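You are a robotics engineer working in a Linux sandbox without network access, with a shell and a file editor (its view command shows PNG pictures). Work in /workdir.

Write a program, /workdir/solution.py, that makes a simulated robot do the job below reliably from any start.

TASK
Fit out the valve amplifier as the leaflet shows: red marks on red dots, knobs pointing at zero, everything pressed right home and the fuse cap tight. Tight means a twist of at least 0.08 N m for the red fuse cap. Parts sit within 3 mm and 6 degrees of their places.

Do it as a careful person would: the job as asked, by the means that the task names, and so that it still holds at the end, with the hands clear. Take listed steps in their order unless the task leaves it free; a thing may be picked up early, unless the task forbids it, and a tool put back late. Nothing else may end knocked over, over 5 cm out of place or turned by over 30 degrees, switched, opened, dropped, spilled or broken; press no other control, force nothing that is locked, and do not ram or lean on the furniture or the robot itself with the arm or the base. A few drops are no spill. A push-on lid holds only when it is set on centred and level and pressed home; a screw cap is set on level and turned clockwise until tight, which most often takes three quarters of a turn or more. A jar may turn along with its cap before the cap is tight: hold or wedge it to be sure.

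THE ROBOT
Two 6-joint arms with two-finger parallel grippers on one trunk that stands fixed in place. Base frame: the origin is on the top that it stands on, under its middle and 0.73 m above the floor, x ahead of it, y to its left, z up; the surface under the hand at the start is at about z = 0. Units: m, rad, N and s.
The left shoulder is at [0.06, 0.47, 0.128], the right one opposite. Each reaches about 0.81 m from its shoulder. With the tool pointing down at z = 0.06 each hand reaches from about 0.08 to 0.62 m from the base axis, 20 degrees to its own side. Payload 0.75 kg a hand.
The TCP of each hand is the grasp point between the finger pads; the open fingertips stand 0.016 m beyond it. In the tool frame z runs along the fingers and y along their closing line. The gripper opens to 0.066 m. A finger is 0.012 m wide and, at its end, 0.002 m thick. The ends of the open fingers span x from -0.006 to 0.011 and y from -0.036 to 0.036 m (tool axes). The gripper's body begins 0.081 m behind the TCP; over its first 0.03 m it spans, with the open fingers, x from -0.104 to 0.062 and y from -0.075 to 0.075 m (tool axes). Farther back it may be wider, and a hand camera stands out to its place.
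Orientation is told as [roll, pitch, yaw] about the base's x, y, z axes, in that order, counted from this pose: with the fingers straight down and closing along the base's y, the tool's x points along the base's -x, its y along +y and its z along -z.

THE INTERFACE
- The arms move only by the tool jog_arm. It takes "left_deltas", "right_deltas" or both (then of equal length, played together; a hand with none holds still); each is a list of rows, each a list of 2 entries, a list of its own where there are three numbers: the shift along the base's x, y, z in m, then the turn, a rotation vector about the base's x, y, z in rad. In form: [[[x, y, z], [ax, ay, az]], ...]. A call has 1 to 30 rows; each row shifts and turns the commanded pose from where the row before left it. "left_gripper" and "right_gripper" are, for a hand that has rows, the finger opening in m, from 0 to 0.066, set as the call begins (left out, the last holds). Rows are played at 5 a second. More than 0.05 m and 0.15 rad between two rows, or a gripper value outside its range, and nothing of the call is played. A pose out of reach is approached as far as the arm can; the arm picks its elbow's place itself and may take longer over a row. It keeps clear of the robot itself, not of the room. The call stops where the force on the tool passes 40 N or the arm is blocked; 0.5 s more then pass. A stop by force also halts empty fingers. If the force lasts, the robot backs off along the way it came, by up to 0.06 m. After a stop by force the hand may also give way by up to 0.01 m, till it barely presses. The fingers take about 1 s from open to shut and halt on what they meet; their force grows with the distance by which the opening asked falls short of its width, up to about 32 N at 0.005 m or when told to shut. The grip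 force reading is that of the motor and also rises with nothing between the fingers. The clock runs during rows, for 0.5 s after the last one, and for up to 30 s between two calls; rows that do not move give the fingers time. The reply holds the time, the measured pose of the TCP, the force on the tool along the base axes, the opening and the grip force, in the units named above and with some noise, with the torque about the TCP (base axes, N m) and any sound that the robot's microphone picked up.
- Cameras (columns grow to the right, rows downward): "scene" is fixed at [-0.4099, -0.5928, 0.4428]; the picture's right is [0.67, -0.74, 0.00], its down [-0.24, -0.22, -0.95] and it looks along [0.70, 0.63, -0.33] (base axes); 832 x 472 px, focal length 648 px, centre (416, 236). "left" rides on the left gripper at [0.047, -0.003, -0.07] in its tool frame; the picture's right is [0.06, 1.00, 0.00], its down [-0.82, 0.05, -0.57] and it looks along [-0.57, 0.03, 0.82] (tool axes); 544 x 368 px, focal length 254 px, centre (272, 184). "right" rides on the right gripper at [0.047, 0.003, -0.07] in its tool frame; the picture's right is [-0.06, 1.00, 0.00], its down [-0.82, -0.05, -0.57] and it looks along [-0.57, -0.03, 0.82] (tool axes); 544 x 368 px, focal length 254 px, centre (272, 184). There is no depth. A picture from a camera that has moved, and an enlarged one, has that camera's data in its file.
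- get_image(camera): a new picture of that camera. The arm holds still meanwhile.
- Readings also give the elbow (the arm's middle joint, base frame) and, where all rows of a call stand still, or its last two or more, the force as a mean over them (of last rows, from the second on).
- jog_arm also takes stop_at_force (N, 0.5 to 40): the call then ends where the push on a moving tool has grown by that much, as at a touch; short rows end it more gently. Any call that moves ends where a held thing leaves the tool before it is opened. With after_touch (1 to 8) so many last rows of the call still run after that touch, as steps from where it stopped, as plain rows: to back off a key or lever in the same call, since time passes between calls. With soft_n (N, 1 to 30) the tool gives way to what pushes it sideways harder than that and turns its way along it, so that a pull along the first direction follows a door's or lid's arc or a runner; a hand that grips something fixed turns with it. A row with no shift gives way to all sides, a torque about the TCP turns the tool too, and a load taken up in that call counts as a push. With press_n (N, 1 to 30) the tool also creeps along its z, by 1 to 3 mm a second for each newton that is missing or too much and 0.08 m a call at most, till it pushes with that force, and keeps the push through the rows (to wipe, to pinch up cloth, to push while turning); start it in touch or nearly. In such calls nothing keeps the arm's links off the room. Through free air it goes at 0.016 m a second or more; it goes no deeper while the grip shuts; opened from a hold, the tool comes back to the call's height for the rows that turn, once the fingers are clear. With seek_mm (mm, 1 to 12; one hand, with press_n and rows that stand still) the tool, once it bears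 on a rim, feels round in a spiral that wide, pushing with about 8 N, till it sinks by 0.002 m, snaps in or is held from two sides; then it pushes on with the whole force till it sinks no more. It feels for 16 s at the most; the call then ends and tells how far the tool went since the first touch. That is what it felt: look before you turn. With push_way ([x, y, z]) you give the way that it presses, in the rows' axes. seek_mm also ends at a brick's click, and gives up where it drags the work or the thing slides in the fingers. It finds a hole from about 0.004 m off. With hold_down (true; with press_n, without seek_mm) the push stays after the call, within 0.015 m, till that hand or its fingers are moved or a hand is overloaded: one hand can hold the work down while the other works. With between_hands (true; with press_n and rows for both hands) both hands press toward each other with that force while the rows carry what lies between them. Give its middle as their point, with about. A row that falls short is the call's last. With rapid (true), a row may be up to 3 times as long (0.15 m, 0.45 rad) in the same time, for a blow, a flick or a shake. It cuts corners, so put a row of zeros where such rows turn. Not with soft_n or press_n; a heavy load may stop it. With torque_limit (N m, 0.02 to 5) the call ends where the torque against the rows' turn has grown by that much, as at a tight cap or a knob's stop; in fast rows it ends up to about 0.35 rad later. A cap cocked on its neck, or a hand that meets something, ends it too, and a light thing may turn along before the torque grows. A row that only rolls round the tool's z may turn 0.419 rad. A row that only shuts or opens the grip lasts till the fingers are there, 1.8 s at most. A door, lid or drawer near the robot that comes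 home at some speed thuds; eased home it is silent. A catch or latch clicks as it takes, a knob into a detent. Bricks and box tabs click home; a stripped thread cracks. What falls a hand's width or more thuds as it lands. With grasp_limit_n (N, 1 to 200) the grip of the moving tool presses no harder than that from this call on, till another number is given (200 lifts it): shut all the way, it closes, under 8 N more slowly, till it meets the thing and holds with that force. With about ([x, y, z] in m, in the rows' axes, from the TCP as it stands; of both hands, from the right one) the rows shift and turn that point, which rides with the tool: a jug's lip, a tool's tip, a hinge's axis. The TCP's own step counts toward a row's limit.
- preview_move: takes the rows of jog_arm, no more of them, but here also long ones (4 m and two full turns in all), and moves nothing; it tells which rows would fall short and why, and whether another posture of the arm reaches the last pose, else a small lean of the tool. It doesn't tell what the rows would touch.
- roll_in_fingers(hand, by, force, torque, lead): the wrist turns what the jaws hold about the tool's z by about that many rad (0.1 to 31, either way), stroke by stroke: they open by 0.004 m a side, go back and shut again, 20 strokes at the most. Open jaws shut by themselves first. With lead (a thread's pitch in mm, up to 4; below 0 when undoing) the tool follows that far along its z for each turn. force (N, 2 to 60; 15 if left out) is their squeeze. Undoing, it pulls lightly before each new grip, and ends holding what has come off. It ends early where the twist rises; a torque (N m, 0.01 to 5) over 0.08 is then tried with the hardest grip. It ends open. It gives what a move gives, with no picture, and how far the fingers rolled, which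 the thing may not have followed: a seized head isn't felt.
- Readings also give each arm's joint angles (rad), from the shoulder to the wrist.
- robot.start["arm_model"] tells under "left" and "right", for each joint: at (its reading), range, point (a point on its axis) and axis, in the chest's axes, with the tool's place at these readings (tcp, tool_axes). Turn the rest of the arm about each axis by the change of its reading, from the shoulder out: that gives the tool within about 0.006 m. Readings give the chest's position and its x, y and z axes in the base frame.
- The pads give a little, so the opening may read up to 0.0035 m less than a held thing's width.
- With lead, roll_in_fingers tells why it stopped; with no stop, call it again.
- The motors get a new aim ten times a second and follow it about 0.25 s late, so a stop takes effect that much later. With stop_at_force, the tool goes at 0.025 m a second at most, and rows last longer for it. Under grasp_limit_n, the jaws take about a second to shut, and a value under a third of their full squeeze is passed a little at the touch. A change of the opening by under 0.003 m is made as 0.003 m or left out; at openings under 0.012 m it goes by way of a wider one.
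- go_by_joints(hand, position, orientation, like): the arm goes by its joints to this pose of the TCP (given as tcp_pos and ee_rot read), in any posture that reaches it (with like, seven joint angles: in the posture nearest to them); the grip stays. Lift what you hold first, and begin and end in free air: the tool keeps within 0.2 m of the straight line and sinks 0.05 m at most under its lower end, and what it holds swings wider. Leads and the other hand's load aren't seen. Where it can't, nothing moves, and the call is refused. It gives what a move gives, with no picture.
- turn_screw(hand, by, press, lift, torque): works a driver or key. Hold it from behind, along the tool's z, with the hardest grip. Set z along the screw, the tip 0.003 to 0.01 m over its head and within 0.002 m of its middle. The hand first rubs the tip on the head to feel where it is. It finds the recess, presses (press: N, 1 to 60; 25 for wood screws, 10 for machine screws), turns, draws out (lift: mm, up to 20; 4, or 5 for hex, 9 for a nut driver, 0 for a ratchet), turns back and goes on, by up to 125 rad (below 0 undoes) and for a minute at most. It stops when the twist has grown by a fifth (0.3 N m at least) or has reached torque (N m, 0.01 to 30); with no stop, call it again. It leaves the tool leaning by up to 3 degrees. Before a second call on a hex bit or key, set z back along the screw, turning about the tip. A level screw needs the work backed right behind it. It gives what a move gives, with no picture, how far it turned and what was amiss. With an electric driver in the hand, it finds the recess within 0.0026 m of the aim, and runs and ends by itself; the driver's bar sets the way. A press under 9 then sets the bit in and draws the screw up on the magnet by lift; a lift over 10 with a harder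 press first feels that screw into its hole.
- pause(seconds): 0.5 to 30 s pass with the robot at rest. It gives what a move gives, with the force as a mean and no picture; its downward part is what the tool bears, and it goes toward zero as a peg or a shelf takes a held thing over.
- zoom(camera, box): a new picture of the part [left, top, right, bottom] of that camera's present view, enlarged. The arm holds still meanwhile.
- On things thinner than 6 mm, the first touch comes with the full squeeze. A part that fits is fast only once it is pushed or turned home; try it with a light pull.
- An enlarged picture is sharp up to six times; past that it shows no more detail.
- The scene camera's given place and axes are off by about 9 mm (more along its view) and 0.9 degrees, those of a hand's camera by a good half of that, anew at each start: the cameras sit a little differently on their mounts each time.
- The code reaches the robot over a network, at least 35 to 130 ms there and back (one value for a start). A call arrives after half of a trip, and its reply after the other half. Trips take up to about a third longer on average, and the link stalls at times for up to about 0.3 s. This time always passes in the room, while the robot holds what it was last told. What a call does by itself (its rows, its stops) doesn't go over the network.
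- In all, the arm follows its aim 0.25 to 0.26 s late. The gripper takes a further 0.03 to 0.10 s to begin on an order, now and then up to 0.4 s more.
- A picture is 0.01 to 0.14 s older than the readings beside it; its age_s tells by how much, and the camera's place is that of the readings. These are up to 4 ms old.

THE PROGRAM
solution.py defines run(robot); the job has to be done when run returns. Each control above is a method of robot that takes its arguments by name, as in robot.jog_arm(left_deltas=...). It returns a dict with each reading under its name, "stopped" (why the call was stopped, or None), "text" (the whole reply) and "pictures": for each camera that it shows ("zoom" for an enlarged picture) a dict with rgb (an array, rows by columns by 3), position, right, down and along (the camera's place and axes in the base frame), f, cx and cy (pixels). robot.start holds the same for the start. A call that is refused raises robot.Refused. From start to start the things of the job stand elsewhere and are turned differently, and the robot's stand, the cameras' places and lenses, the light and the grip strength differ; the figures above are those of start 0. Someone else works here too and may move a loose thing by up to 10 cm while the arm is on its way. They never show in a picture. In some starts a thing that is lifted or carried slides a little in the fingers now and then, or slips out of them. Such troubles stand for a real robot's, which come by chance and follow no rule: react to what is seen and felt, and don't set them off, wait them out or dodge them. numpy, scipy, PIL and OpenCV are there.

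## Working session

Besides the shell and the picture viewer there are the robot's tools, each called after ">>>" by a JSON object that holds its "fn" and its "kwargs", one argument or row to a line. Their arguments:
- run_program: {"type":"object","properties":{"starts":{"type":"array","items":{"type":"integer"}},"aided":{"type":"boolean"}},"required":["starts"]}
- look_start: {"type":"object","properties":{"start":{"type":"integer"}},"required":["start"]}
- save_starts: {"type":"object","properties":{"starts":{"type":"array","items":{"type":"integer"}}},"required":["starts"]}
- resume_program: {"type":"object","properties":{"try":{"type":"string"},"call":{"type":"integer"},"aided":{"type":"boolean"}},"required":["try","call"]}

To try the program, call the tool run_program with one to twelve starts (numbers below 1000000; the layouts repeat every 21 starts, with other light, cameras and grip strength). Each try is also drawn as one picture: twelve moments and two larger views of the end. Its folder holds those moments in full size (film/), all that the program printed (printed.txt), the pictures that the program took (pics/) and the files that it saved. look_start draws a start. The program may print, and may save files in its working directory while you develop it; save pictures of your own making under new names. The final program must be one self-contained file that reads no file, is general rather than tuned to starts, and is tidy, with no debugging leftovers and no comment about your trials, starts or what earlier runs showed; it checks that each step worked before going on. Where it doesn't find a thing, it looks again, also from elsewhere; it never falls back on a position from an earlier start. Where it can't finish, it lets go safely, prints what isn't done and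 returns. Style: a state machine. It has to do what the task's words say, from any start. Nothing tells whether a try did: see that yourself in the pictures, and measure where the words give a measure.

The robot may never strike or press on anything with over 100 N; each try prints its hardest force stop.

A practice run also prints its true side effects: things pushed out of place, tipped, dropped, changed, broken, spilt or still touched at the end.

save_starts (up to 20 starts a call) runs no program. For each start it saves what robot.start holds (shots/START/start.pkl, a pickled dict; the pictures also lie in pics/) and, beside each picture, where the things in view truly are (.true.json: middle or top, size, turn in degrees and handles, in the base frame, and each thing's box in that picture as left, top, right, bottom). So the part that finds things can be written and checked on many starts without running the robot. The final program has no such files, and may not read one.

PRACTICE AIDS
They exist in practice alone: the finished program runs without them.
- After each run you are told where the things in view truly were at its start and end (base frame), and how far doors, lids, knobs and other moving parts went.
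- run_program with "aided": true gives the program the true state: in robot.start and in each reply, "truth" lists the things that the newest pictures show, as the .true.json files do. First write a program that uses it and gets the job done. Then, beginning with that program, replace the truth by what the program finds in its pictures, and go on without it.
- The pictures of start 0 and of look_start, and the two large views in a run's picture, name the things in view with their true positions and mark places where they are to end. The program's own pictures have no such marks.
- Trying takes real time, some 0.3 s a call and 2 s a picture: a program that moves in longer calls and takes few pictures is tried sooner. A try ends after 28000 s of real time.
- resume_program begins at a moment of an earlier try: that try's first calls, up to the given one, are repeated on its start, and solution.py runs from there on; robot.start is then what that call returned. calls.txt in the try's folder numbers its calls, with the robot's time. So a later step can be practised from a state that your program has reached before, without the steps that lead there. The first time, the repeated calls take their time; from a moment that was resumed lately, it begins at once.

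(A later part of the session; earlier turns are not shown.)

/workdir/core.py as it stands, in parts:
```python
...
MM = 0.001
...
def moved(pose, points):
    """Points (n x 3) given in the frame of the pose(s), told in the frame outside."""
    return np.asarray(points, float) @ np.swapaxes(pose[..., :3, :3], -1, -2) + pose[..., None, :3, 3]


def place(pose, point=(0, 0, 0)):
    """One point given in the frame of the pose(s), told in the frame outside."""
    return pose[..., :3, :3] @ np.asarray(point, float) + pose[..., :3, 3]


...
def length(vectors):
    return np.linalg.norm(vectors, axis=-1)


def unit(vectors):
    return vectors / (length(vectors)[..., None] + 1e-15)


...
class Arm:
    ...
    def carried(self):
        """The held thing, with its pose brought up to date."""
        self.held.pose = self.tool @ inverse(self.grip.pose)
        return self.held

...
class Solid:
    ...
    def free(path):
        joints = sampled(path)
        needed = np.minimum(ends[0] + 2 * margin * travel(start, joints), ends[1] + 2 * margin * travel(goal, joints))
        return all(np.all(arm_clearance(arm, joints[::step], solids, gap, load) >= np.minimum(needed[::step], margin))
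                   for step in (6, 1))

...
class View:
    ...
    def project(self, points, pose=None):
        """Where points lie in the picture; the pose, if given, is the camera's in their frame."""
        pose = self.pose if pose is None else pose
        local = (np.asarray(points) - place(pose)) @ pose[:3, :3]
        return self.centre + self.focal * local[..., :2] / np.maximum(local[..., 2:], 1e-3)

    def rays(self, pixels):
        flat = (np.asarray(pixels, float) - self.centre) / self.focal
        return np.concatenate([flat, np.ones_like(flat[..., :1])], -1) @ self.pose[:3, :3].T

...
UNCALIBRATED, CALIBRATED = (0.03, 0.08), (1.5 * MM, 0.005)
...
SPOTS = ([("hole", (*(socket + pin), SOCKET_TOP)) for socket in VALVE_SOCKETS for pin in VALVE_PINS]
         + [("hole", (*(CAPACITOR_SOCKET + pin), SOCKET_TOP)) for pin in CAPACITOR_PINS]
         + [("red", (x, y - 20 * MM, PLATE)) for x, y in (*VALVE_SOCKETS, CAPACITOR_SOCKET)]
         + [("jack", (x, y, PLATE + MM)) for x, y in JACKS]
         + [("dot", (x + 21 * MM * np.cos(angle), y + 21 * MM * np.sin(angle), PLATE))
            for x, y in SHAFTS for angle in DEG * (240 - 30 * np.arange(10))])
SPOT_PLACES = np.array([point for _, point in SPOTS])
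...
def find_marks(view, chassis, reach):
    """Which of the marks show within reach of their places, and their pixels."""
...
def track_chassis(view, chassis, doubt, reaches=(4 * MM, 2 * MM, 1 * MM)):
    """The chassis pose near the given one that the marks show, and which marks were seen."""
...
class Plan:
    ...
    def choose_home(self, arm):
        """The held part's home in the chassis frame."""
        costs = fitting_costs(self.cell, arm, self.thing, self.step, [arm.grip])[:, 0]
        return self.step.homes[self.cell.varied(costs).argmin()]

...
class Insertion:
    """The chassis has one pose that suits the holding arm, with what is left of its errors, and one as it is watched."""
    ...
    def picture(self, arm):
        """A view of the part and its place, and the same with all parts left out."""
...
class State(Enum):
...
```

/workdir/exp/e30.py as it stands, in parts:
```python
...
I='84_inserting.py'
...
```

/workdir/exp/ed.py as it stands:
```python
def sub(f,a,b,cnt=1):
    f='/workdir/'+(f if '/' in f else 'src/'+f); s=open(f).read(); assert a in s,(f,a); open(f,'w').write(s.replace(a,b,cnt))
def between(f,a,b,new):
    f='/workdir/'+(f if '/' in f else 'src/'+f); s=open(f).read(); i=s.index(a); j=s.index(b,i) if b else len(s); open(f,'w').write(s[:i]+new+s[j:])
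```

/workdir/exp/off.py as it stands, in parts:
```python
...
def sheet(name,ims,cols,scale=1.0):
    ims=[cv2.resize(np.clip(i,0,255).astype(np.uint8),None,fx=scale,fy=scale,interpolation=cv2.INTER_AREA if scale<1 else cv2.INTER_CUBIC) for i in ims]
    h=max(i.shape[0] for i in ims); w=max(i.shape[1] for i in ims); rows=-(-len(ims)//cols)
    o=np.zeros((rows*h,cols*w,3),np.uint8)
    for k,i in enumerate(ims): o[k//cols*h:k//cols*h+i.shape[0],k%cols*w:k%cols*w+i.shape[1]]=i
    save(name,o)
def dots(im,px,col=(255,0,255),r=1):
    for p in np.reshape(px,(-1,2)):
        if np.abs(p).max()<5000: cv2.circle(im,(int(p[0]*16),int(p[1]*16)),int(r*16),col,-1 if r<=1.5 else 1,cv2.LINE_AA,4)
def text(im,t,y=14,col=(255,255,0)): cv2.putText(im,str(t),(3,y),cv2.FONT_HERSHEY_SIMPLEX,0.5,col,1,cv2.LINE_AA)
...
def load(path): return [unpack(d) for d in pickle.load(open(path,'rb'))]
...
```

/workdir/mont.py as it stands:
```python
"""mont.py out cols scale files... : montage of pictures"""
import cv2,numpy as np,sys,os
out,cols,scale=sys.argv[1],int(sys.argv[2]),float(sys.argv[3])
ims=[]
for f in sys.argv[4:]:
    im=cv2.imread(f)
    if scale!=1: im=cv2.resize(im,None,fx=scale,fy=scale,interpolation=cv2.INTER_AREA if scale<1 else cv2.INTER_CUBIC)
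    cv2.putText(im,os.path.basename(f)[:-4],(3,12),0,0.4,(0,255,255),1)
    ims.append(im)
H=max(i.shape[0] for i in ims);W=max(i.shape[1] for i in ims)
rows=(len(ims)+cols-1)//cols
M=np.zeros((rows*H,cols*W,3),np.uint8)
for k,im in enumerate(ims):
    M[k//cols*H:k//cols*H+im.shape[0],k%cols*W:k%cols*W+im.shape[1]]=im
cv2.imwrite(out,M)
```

```bash
cd /workdir; cat exp/off.py | head -40; cat exp/dev.py; cat sh.sh; cat st.py
```

```text
import sys; sys.path[:0]=['/workdir','/workdir/exp']
from core import *
import pickle, time, json, glob
from PIL import Image
np.set_printoptions(precision=2,suppress=True,linewidth=200)
class FakeRobot:
    def __init__(s,start): s.start=start
def arms_for(start):
    link=Link(FakeRobot(start)); return link,{n:Arm(link,n) for n in SIDES}
def save(name,im): Image.fromarray(np.clip(im,0,255).astype(np.uint8)).save('/workdir/v/'+name)
def sheet(name,ims,cols,scale=1.0):
    ims=[cv2.resize(np.clip(i,0,255).astype(np.uint8),None,fx=scale,fy=scale,interpolation=cv2.INTER_AREA if scale<1 else cv2.INTER_CUBIC) for i in ims]
    h=max(i.shape[0] for i in ims); w=max(i.shape[1] for i in ims); rows=-(-len(ims)//cols)
    o=np.zeros((rows*h,cols*w,3),np.uint8)
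    for k,i in enumerate(ims): o[k//cols*h:k//cols*h+i.shape[0],k%cols*w:k%cols*w+i.shape[1]]=i
    save(name,o)
def dots(im,px,col=(255,0,255),r=1):
    for p in np.reshape(px,(-1,2)):
        if np.abs(p).max()<5000: cv2.circle(im,(int(p[0]*16),int(p[1]*16)),int(r*16),col,-1 if r<=1.5 else 1,cv2.LINE_AA,4)
def text(im,t,y=14,col=(255,255,0)): cv2.putText(im,str(t),(3,y),cv2.FONT_HERSHEY_SIMPLEX,0.5,col,1,cv2.LINE_AA)
def u8(v): return np.ascontiguousarray(np.clip(v.rgb,0,255).astype(np.uint8))
class _A:
    def __init__(s,n): s.name=n; s.side=SIDES[n]
def unpack(d):
    v=View.__new__(View); v.__dict__.update(d); v.rgb=d['rgb'].astype(np.float32); v.arm=_A(d['name']); v.smoothed={}; v.inner=cv2.erode(v.free,np.ones((7,7),np.uint8),borderValue=0); return v
def load(path): return [unpack(d) for d in pickle.load(open(path,'rb'))]
def rect(v,T,xr,yr,ppm=6,gamma=0.7,gridstep=5):
    """plane z=0 of pose T, mm ranges; x right, y up"""
    xs=np.arange(xr[0]*ppm,xr[1]*ppm)/ppm; ys=np.arange(yr[1]*ppm,yr[0]*ppm,-1)/ppm
    im=sample(v.rgb,v.project(moved(T,plane(xs*MM,ys*MM,0.0))),cv2.INTER_CUBIC)
    im=np.ascontiguousarray(np.clip(255*(np.clip(im,0,255)/255)**gamma*1.1,0,255).astype(np.uint8)); o=im.copy()
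    for x in range(-300,300,gridstep):
        if xr[0]<x<xr[1]:
            c=int((x-xr[0])*ppm); cv2.line(o,(c,0),(c,im.shape[0]),(0,255,255) if x%(2*gridstep)==0 else (0,120,160),1)
            if x%(2*gridstep)==0: cv2.putText(im,str(x),(c+1,10),0,0.35,(255,255,0),1,cv2.LINE_AA); cv2.putText(o,str(x),(c+1,10),0,0.35,(255,255,0),1,cv2.LINE_AA)
        if yr[0]<x<yr[1]:
            c=int((yr[1]-x)*ppm); cv2.line(o,(0,c),(im.shape[1],c),(0,255,255) if x%(2*gridstep)==0 else (0,120,160),1)
            if x%(2*gridstep)==0: cv2.putText(im,str(x),(1,c-1),0,0.35,(255,255,0),1,cv2.LINE_AA); cv2.putText(o,str(x),(1,c-1),0,0.35,(255,255,0),1,cv2.LINE_AA)
    return cv2.addWeighted(im,0.7,o,0.3,0)

import sys; sys.path[:0]=['/workdir']
import numpy as np, pickle, time, builtins
np.set_printoptions(precision=2,suppress=True,linewidth=200)
_f=None
def P(*a):
    global _f
    if _f is None: _f=open('log.txt','w')
    builtins.print(*a,file=_f,flush=True)
def slim(r): return {k:v for k,v in r.items() if k not in('pictures','arm_model')}
class Spy:
    """wraps the robot: logs all calls, keeps truth"""
    def __init__(s,robot): s.r=robot; s.start=robot.start; s.Refused=robot.Refused; s.calls=[]; s.truth={}; s.note(robot.start); s.hook=None; s.t=robot.start.get('t',0)
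    def note(s,r):
        by={}
        for t in r.get('truth') or []: by.setdefault(t['name'],[]).append(t)
        s.truth.update(by); s.fresh=by
    def __getattr__(s,name):
        f=getattr(s.r,name)
        def g(**k):
            r=f(**k); s.calls.append((name,k,slim(r))); s.note(r); s.t=r.get('t',s.t)
            if s.hook: s.hook(name,k,r)
            return r
        return g
    def save(s): pickle.dump(s.calls,open('calls.pkl','wb'))
def pack(v,**k):
    return dict(rgb=v.rgb.astype(np.uint8),focal=v.focal,centre=v.centre,size=v.size,name=v.arm.name,motors=v.motors,tool=v.tool,pose=v.pose,free=v.free,**k)
def guarded(f):
    import traceback
    def run(robot):
        robot=Spy(robot)
        try: f(robot)
        except Exception: P(traceback.format_exc()); builtins.print('EXC',traceback.format_exc().splitlines()[-1])
        finally: robot.save()
    return run
#!/bin/bash
# sh.sh run cols scale n1 n2 ... -> v/a.png
r=$1; c=$2; s=$3; shift 3; f=""; for n in "$@"; do f="$f $(printf 'runs/%s/t/%03d.jpg' $r $n)"; done; python3 mont.py v/a.png $c $s $f
"""short summary of runs: st.py prefix"""
import sys,glob,re
for d in sorted(sum([glob.glob('/workdir/runs/%s*'%p) for p in sys.argv[1:]],[])):
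    try: L=open(d+'/log.txt').read().splitlines()
    except OSError: print(d,'no log'); continue
    print('#',d.split('/')[-1]); done=[]; seen={}; n=0
    for l in L:
        l=re.sub(r'\s+',' ',l).replace('[ ','[').replace(' ]',']').replace('. ',' ').replace('.]',']')
        m=re.search(r'DONE (.*) legs (\d+) snapped (\w+) presses (\d+) tries (\d+)',l)
        if m: done.append(m[1].replace('small ','s').replace('large ','l').replace('fuse cap','cap')[:5]+('/L'+m[2] if m[2]!='1' else '')+('/nosnap' if m[3]=='False' and 'fuse' not in m[1] else '')+('/P'+m[4] if int(m[4])>('cap' in m[1].split()) else '')+('/T'+m[5] if m[5]!='0' else ''))
        elif re.search('SETBACK|MOVED|PRINT|END|Error|stopped|thud|crack|pop',l) and 'push F' not in l: 
            key=re.sub(r'[-\d.]+','',l); seen[key]=seen.get(key,0)+1; n+=seen[key]<=1
            if seen[key]<=1 and (n<=12 or 'END' in l): print('  ',l[:150])
        elif 'FINAL' in l and len(done)==9:
            m=re.search(r'FINAL (.*) TRUE \[(.*)\] yaw (\S+) tilt (\S+)',l)
            if m:
                v=[abs(float(x)) for x in m[2].split()]; y=abs(float(m[3])); y=0 if 'fuse' in m[1] else min(y,abs(180-y)) if 'guard' in m[1] else y
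                if max(v)>1.5 or y>3 or float(m[4])>2: print('  ',l)
    print('   done:',' '.join(done))
```

```bash
cd /workdir; cat > exp/cn1.py <<'EOF'
import sys; sys.path[:0]=['/workdir','/workdir/exp']
import h2, core, pickle, glob, os, json, builtins
from off import *
core.trace=lambda *a,**k:None
print=builtins.print
class Replay:
    def __init__(s,run,calls,n): s.run,s.calls,s.n=run,calls,n
    class Refused(Exception): pass
    def __getattr__(s,name):
        def g(**k):
            s.n+=1; nm,kk,r=s.calls[s.n-1]; assert nm in('zoom','get_image'),nm
            f=glob.glob('/workdir/runs/%s/pics/%03d_*.png'%(s.run,s.n))[0]; meta=json.load(open(f[:-3]+'json'))
            pic=dict(meta,rgb=np.array(Image.open(f).convert('RGB')))
            return dict(r,pictures={'zoom':pic,'left':pic,'right':pic})
        return g
def setup(run,call):
    cps=[int(os.path.basename(f)[:-4]) for f in glob.glob('/workdir/runs/%s/cp/*.pkl'%run)]
    j=pickle.load(open('/workdir/runs/%s/cp/%d.pkl'%(run,max(c for c in cps if c<call-1)),'rb'))
    calls=pickle.load(open('/workdir/runs/%s/calls.pkl'%run,'rb'))
    j.cell.link.robot=Replay(run,calls,call-2); j.cell.link.readings=[c[2] for c in calls[:call-2] if 'left_tcp_pos' in c[2]][-1]
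    return j
if __name__=='__main__':
    ims=[]
    for run,call in [('040_start120',500),('043_start126',863),('043_start141',951),('037_start105',864),('037_start99',875),('040_start107',765),('040_start107',781)]:
        j=setup(run,call); I=j.insertion
        if j.state is State.BRING:
            arm=j.cell.holder; I=Insertion(j.cell,arm,j.plan.choose_home(arm))
        if I.arm.held: I.arm.carried()
        for arm,exp in((I.arm,I.chassis),(I.watcher,I.watched)):
            v,b=I.picture(arm); idx,px=find_marks(b,exp,5*MM)
            sights,offs=unit(b.rays(px)),place(b.pose)-moved(exp,SPOT_PLACES[idx]); sh=offs-sights*(sights*offs).sum(1,keepdims=True)
            c,seen=track_chassis(b,exp,CALIBRATED,(5*MM,3*MM,2*MM,MM))
            print(run,call,j.state.name,I.kind.name,'own' if arm is I.arm else 'side',len(seen),[(SPOTS[i][0],round(float(length(s)*1000),1)) for i,s in zip(idx,sh)])
            im=np.ascontiguousarray((255*(b.rgb/255)**0.75*(0.6+0.4*b.free[...,None])).astype(np.uint8)); dots(im,b.project(moved(exp,SPOT_PLACES)),(255,128,0)); dots(im,px,(0,255,0),5); text(im,run+' %d'%call); ims.append(im)
    sheet('a.png',ims,4,0.75)
EOF
cat runs/043_start126/pics/863_zoom.json; python3 exp/cn1.py
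```

```text
040_start120 500 PRESS capacitor own 0 []
040_start120 500 PRESS capacitor side 0 [('dot', 0.8), ('dot', 0.8), ('dot', 0.9)]cat: runs/043_start126/pics/863_zoom.json: No such file or directory
Traceback (most recent call last):
  File "/workdir/exp/cn1.py", line 30, in <module>
    v,b=I.picture(arm); idx,px=find_marks(b,exp,5*MM)
        ~~~~~~~~~^^^^^
  File "/workdir/core.py", line 2702, in picture
    view = arm.look(points, 0.008)
  File "/workdir/core.py", line 538, in look
    return self.look()
           ~~~~~~~~~^^
  File "/workdir/core.py", line 529, in look
    return View(self.link.call("get_image", camera=self.name)["pictures"][self.name], self)
                ~~~~~~~~~~~~~~^^^^^^^^^^^^^^^^^^^^^^^^^^^^^^^
  File "/workdir/core.py", line 264, in call
    reply = getattr(self.robot, control)(**arguments)
  File "/workdir/exp/cn1.py", line 12, in g
    f=glob.glob('/workdir/runs/%s/pics/%03d_*.png'%(s.run,s.n))[0]; meta=json.load(open(f[:-3]+'json'))
      ~~~~~~~~~~~~~~~~~~~~~~~~~~~~~~~~~~~~~~~~~~~~~~~~~~~~~~~~~^^^
IndexError: list index out of range
```

```bash
cd /workdir; ls runs/043_start126/pics | grep png | sort -n | awk -F_ '$1>780 && $1<880' | tr '\n' ' '; sed -n 858,866p runs/043_start126/calls.txt; python3 - <<'EOF'
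import pickle
c=pickle.load(open('/workdir/runs/043_start126/calls.pkl','rb'))
print([(i+1,x[0]) for i,x in enumerate(c) if x[0] in('zoom','get_image') and 780<i<880])
print(c[862][2]['text'][:600])
EOF
```

```text
788_zoom.png 791_zoom.png 795_zoom.png 796_zoom.png 798_zoom.png 799_zoom.png 806_zoom.png 807_zoom.png 822_zoom.png 823_zoom.png 828_zoom.png 831_zoom.png 839_zoom.png 840_right.png 843_zoom.png 848_right.png 864_zoom.png 867_zoom.png 873_right.png 878_right.png 858 1294.7 s jog_arm
859 1295.7 s jog_arm
860 1296.7 s jog_arm
861 1297.8 s jog_arm
862 1297.9 s get_image
863 1298.0 s zoom
864 1299.1 s jog_arm
865 1300.1 s jog_arm
866 1301.1 s jog_arm
[(785, 'zoom'), (786, 'get_image'), (789, 'zoom'), (794, 'get_image'), (810, 'zoom'), (813, 'zoom'), (819, 'get_image'), (823, 'get_image'), (826, 'get_image'), (827, 'get_image'), (829, 'get_image'), (830, 'get_image'), (837, 'get_image'), (838, 'zoom'), (844, 'get_image'), (845, 'zoom'), (862, 'get_image'), (863, 'zoom'), (880, 'get_image')]
1.75 times; it has an f, cx and cy of its own
```

```bash
cd /workdir; python3 - <<'EOF'
import sys; sys.path.insert(0,'/workdir/exp')
from ed import *
sub('exp/cn1.py',"""f=glob.glob('/workdir/runs/%s/pics/%03d_*.png'%(s.run,s.n))[0];""","""f=glob.glob('/workdir/runs/%s/pics/%03d_*.png'%(s.run,sum(c[0]!='preview_move' for c in s.calls[:s.n])))[0];""")
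EOF
python3 exp/cn1.py
```

```text
040_start120 500 PRESS capacitor own 0 []Traceback (most recent call last):
  File "/workdir/exp/cn1.py", line 30, in <module>
    v,b=I.picture(arm); idx,px=find_marks(b,exp,5*MM)
        ~~~~~~~~~^^^^^
  File "/workdir/core.py", line 2702, in picture
    view = arm.look(points, 0.008)
  File "/workdir/core.py", line 542, in look
    return View(self.link.call("zoom", camera=self.name, box=corners)["pictures"]["zoom"], self)
                ~~~~~~~~~~~~~~^^^^^^^^^^^^^^^^^^^^^^^^^^^^^^^^^^^^^^^
  File "/workdir/core.py", line 264, in call
    reply = getattr(self.robot, control)(**arguments)
  File "/workdir/exp/cn1.py", line 12, in g
    f=glob.glob('/workdir/runs/%s/pics/%03d_*.png'%(s.run,sum(c[0]!='preview_move' for c in s.calls[:s.n])))[0]; meta=json.load(open(f[:-3]+'json'))
      ~~~~~~~~~~~~~~~~~~~~~~~~~~~~~~~~~~~~~~~~~~~~~~~~~~~~~~~~~~~~~~~~~~~~~~~~~~~~~~~~~~~~~~~~~~~~~~~~~~~~~~^^^
IndexError: list index out of range
```

View /workdir/v/a.png

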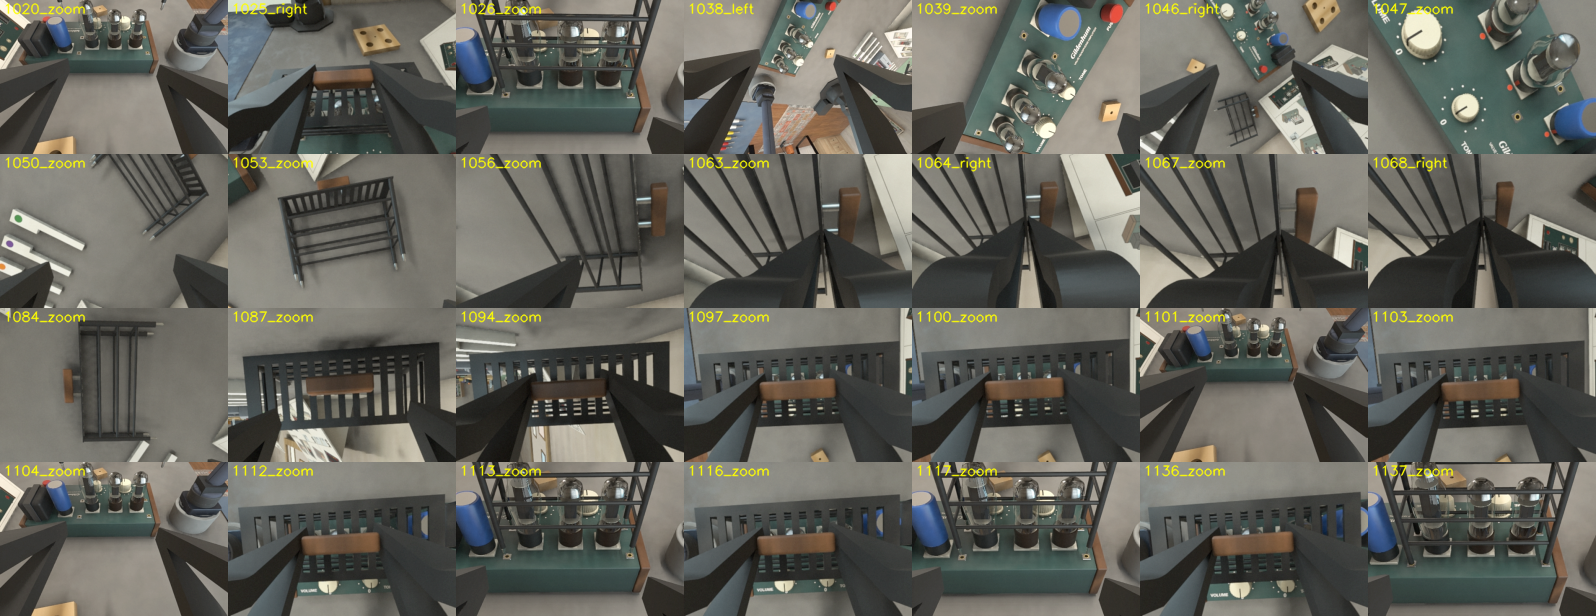

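```bash
cd /workdir; python3 - <<'EOF'
import sys; sys.path.insert(0,'/workdir/exp')
from ed import *
import pickle,glob,os
c=pickle.load(open('/workdir/runs/043_start126/calls.pkl','rb'))
fs=sorted(glob.glob('/workdir/runs/043_start126/pics/*.png'),key=lambda f:int(os.path.basename(f).split('_')[0]))
pc=[i+1 for i,x in enumerate(c) if x[0] in('zoom','get_image')]
print(len(fs),len(pc),[os.path.basename(f) for f in fs[:10]],pc[:8],os.path.basename(fs[-1]),pc[-1],len(c))
sub('exp/cn1.py',"""f=glob.glob('/workdir/runs/%s/pics/%03d_*.png'%(s.run,sum(c[0]!='preview_move' for c in s.calls[:s.n])))[0];""","""fs=[f for f in sorted(glob.glob('/workdir/runs/%s/pics/*.png'%s.run),key=lambda f:int(os.path.basename(f).split('_')[0])) if '/000_' not in f]; f=fs[sum(c[0] in('zoom','get_image') for c in s.calls[:s.n])-1];""")
EOF
python3 exp/cn1.py
```

```text
205 202 ['000_scene.png', '000_left.png', '000_right.png', '006_left.png', '007_zoom.png', '011_zoom.png', '014_zoom.png', '018_zoom.png', '023_zoom.png', '027_zoom.png'] [5, 6, 9, 12, 15, 19, 22, 25] 1003_right.png 946 946
040_start120 500 PRESS capacitor own 0 [('hole', 0.2), ('red', 0.3)]
040_start120 500 PRESS capacitor side 4 [('hole', 0.4), ('dot', 0.5), ('dot', 0.5), ('dot', 0.6)]
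043_start126 863 PRESS guard own 0 []
043_start126 863 PRESS guard side 5 [('dot', 0.2), ('dot', 0.0), ('dot', 0.2), ('dot', 0.0), ('dot', 0.0)]
043_start141 951 ALIGN guard own 0 [('dot', 0.7)]
043_start141 951 ALIGN guard side 8 [('dot', 0.7), ('dot', 0.6), ('dot', 0.7), ('dot', 0.6), ('dot', 0.6)]
037_start105 864 ALIGN guard own 6 [('dot', 0.4), ('dot', 0.6), ('dot', 0.4), ('dot', 0.5), ('dot', 0.5), ('dot', 0.5)]
037_start105 864 ALIGN guard side 5 [('dot', 0.3), ('dot', 0.4), ('dot', 0.3), ('dot', 0.3), ('dot', 0.2)]
037_start99 875 SCREW capacitor own 0 [('red', 0.5)]
037_start99 875 SCREW capacitor side 6 [('jack', 0.3), ('dot', 0.5), ('dot', 0.4), ('dot', 0.7), ('dot', 0.4), ('dot', 0.3)]
040_start107 765 BRING large knob own 6 [('red', 0.5), ('red', 0.4), ('red', 0.4), ('red', 0.8), ('jack', 0.5), ('jack', 0.4)]
040_start107 765 BRING large knob side 4 [('dot', 5.4), ('dot', 1.3), ('dot', 4.4), ('dot', 4.7), ('dot', 2.8), ('dot', 3.5)]
040_start107 781 BRING large knob own 5 [('red', 2.3), ('red', 2.4), ('red', 2.5), ('jack', 2.2), ('jack', 2.5)]
040_start107 781 BRING large knob side 4 [('dot', 3.1), ('dot', 3.7), ('dot', 2.0), ('dot', 7.1), ('dot', 2.4), ('dot', 5.3), ('dot', 5.7), ('dot', 5.0), ('dot', 1.6), ('dot', 5.9)]
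```

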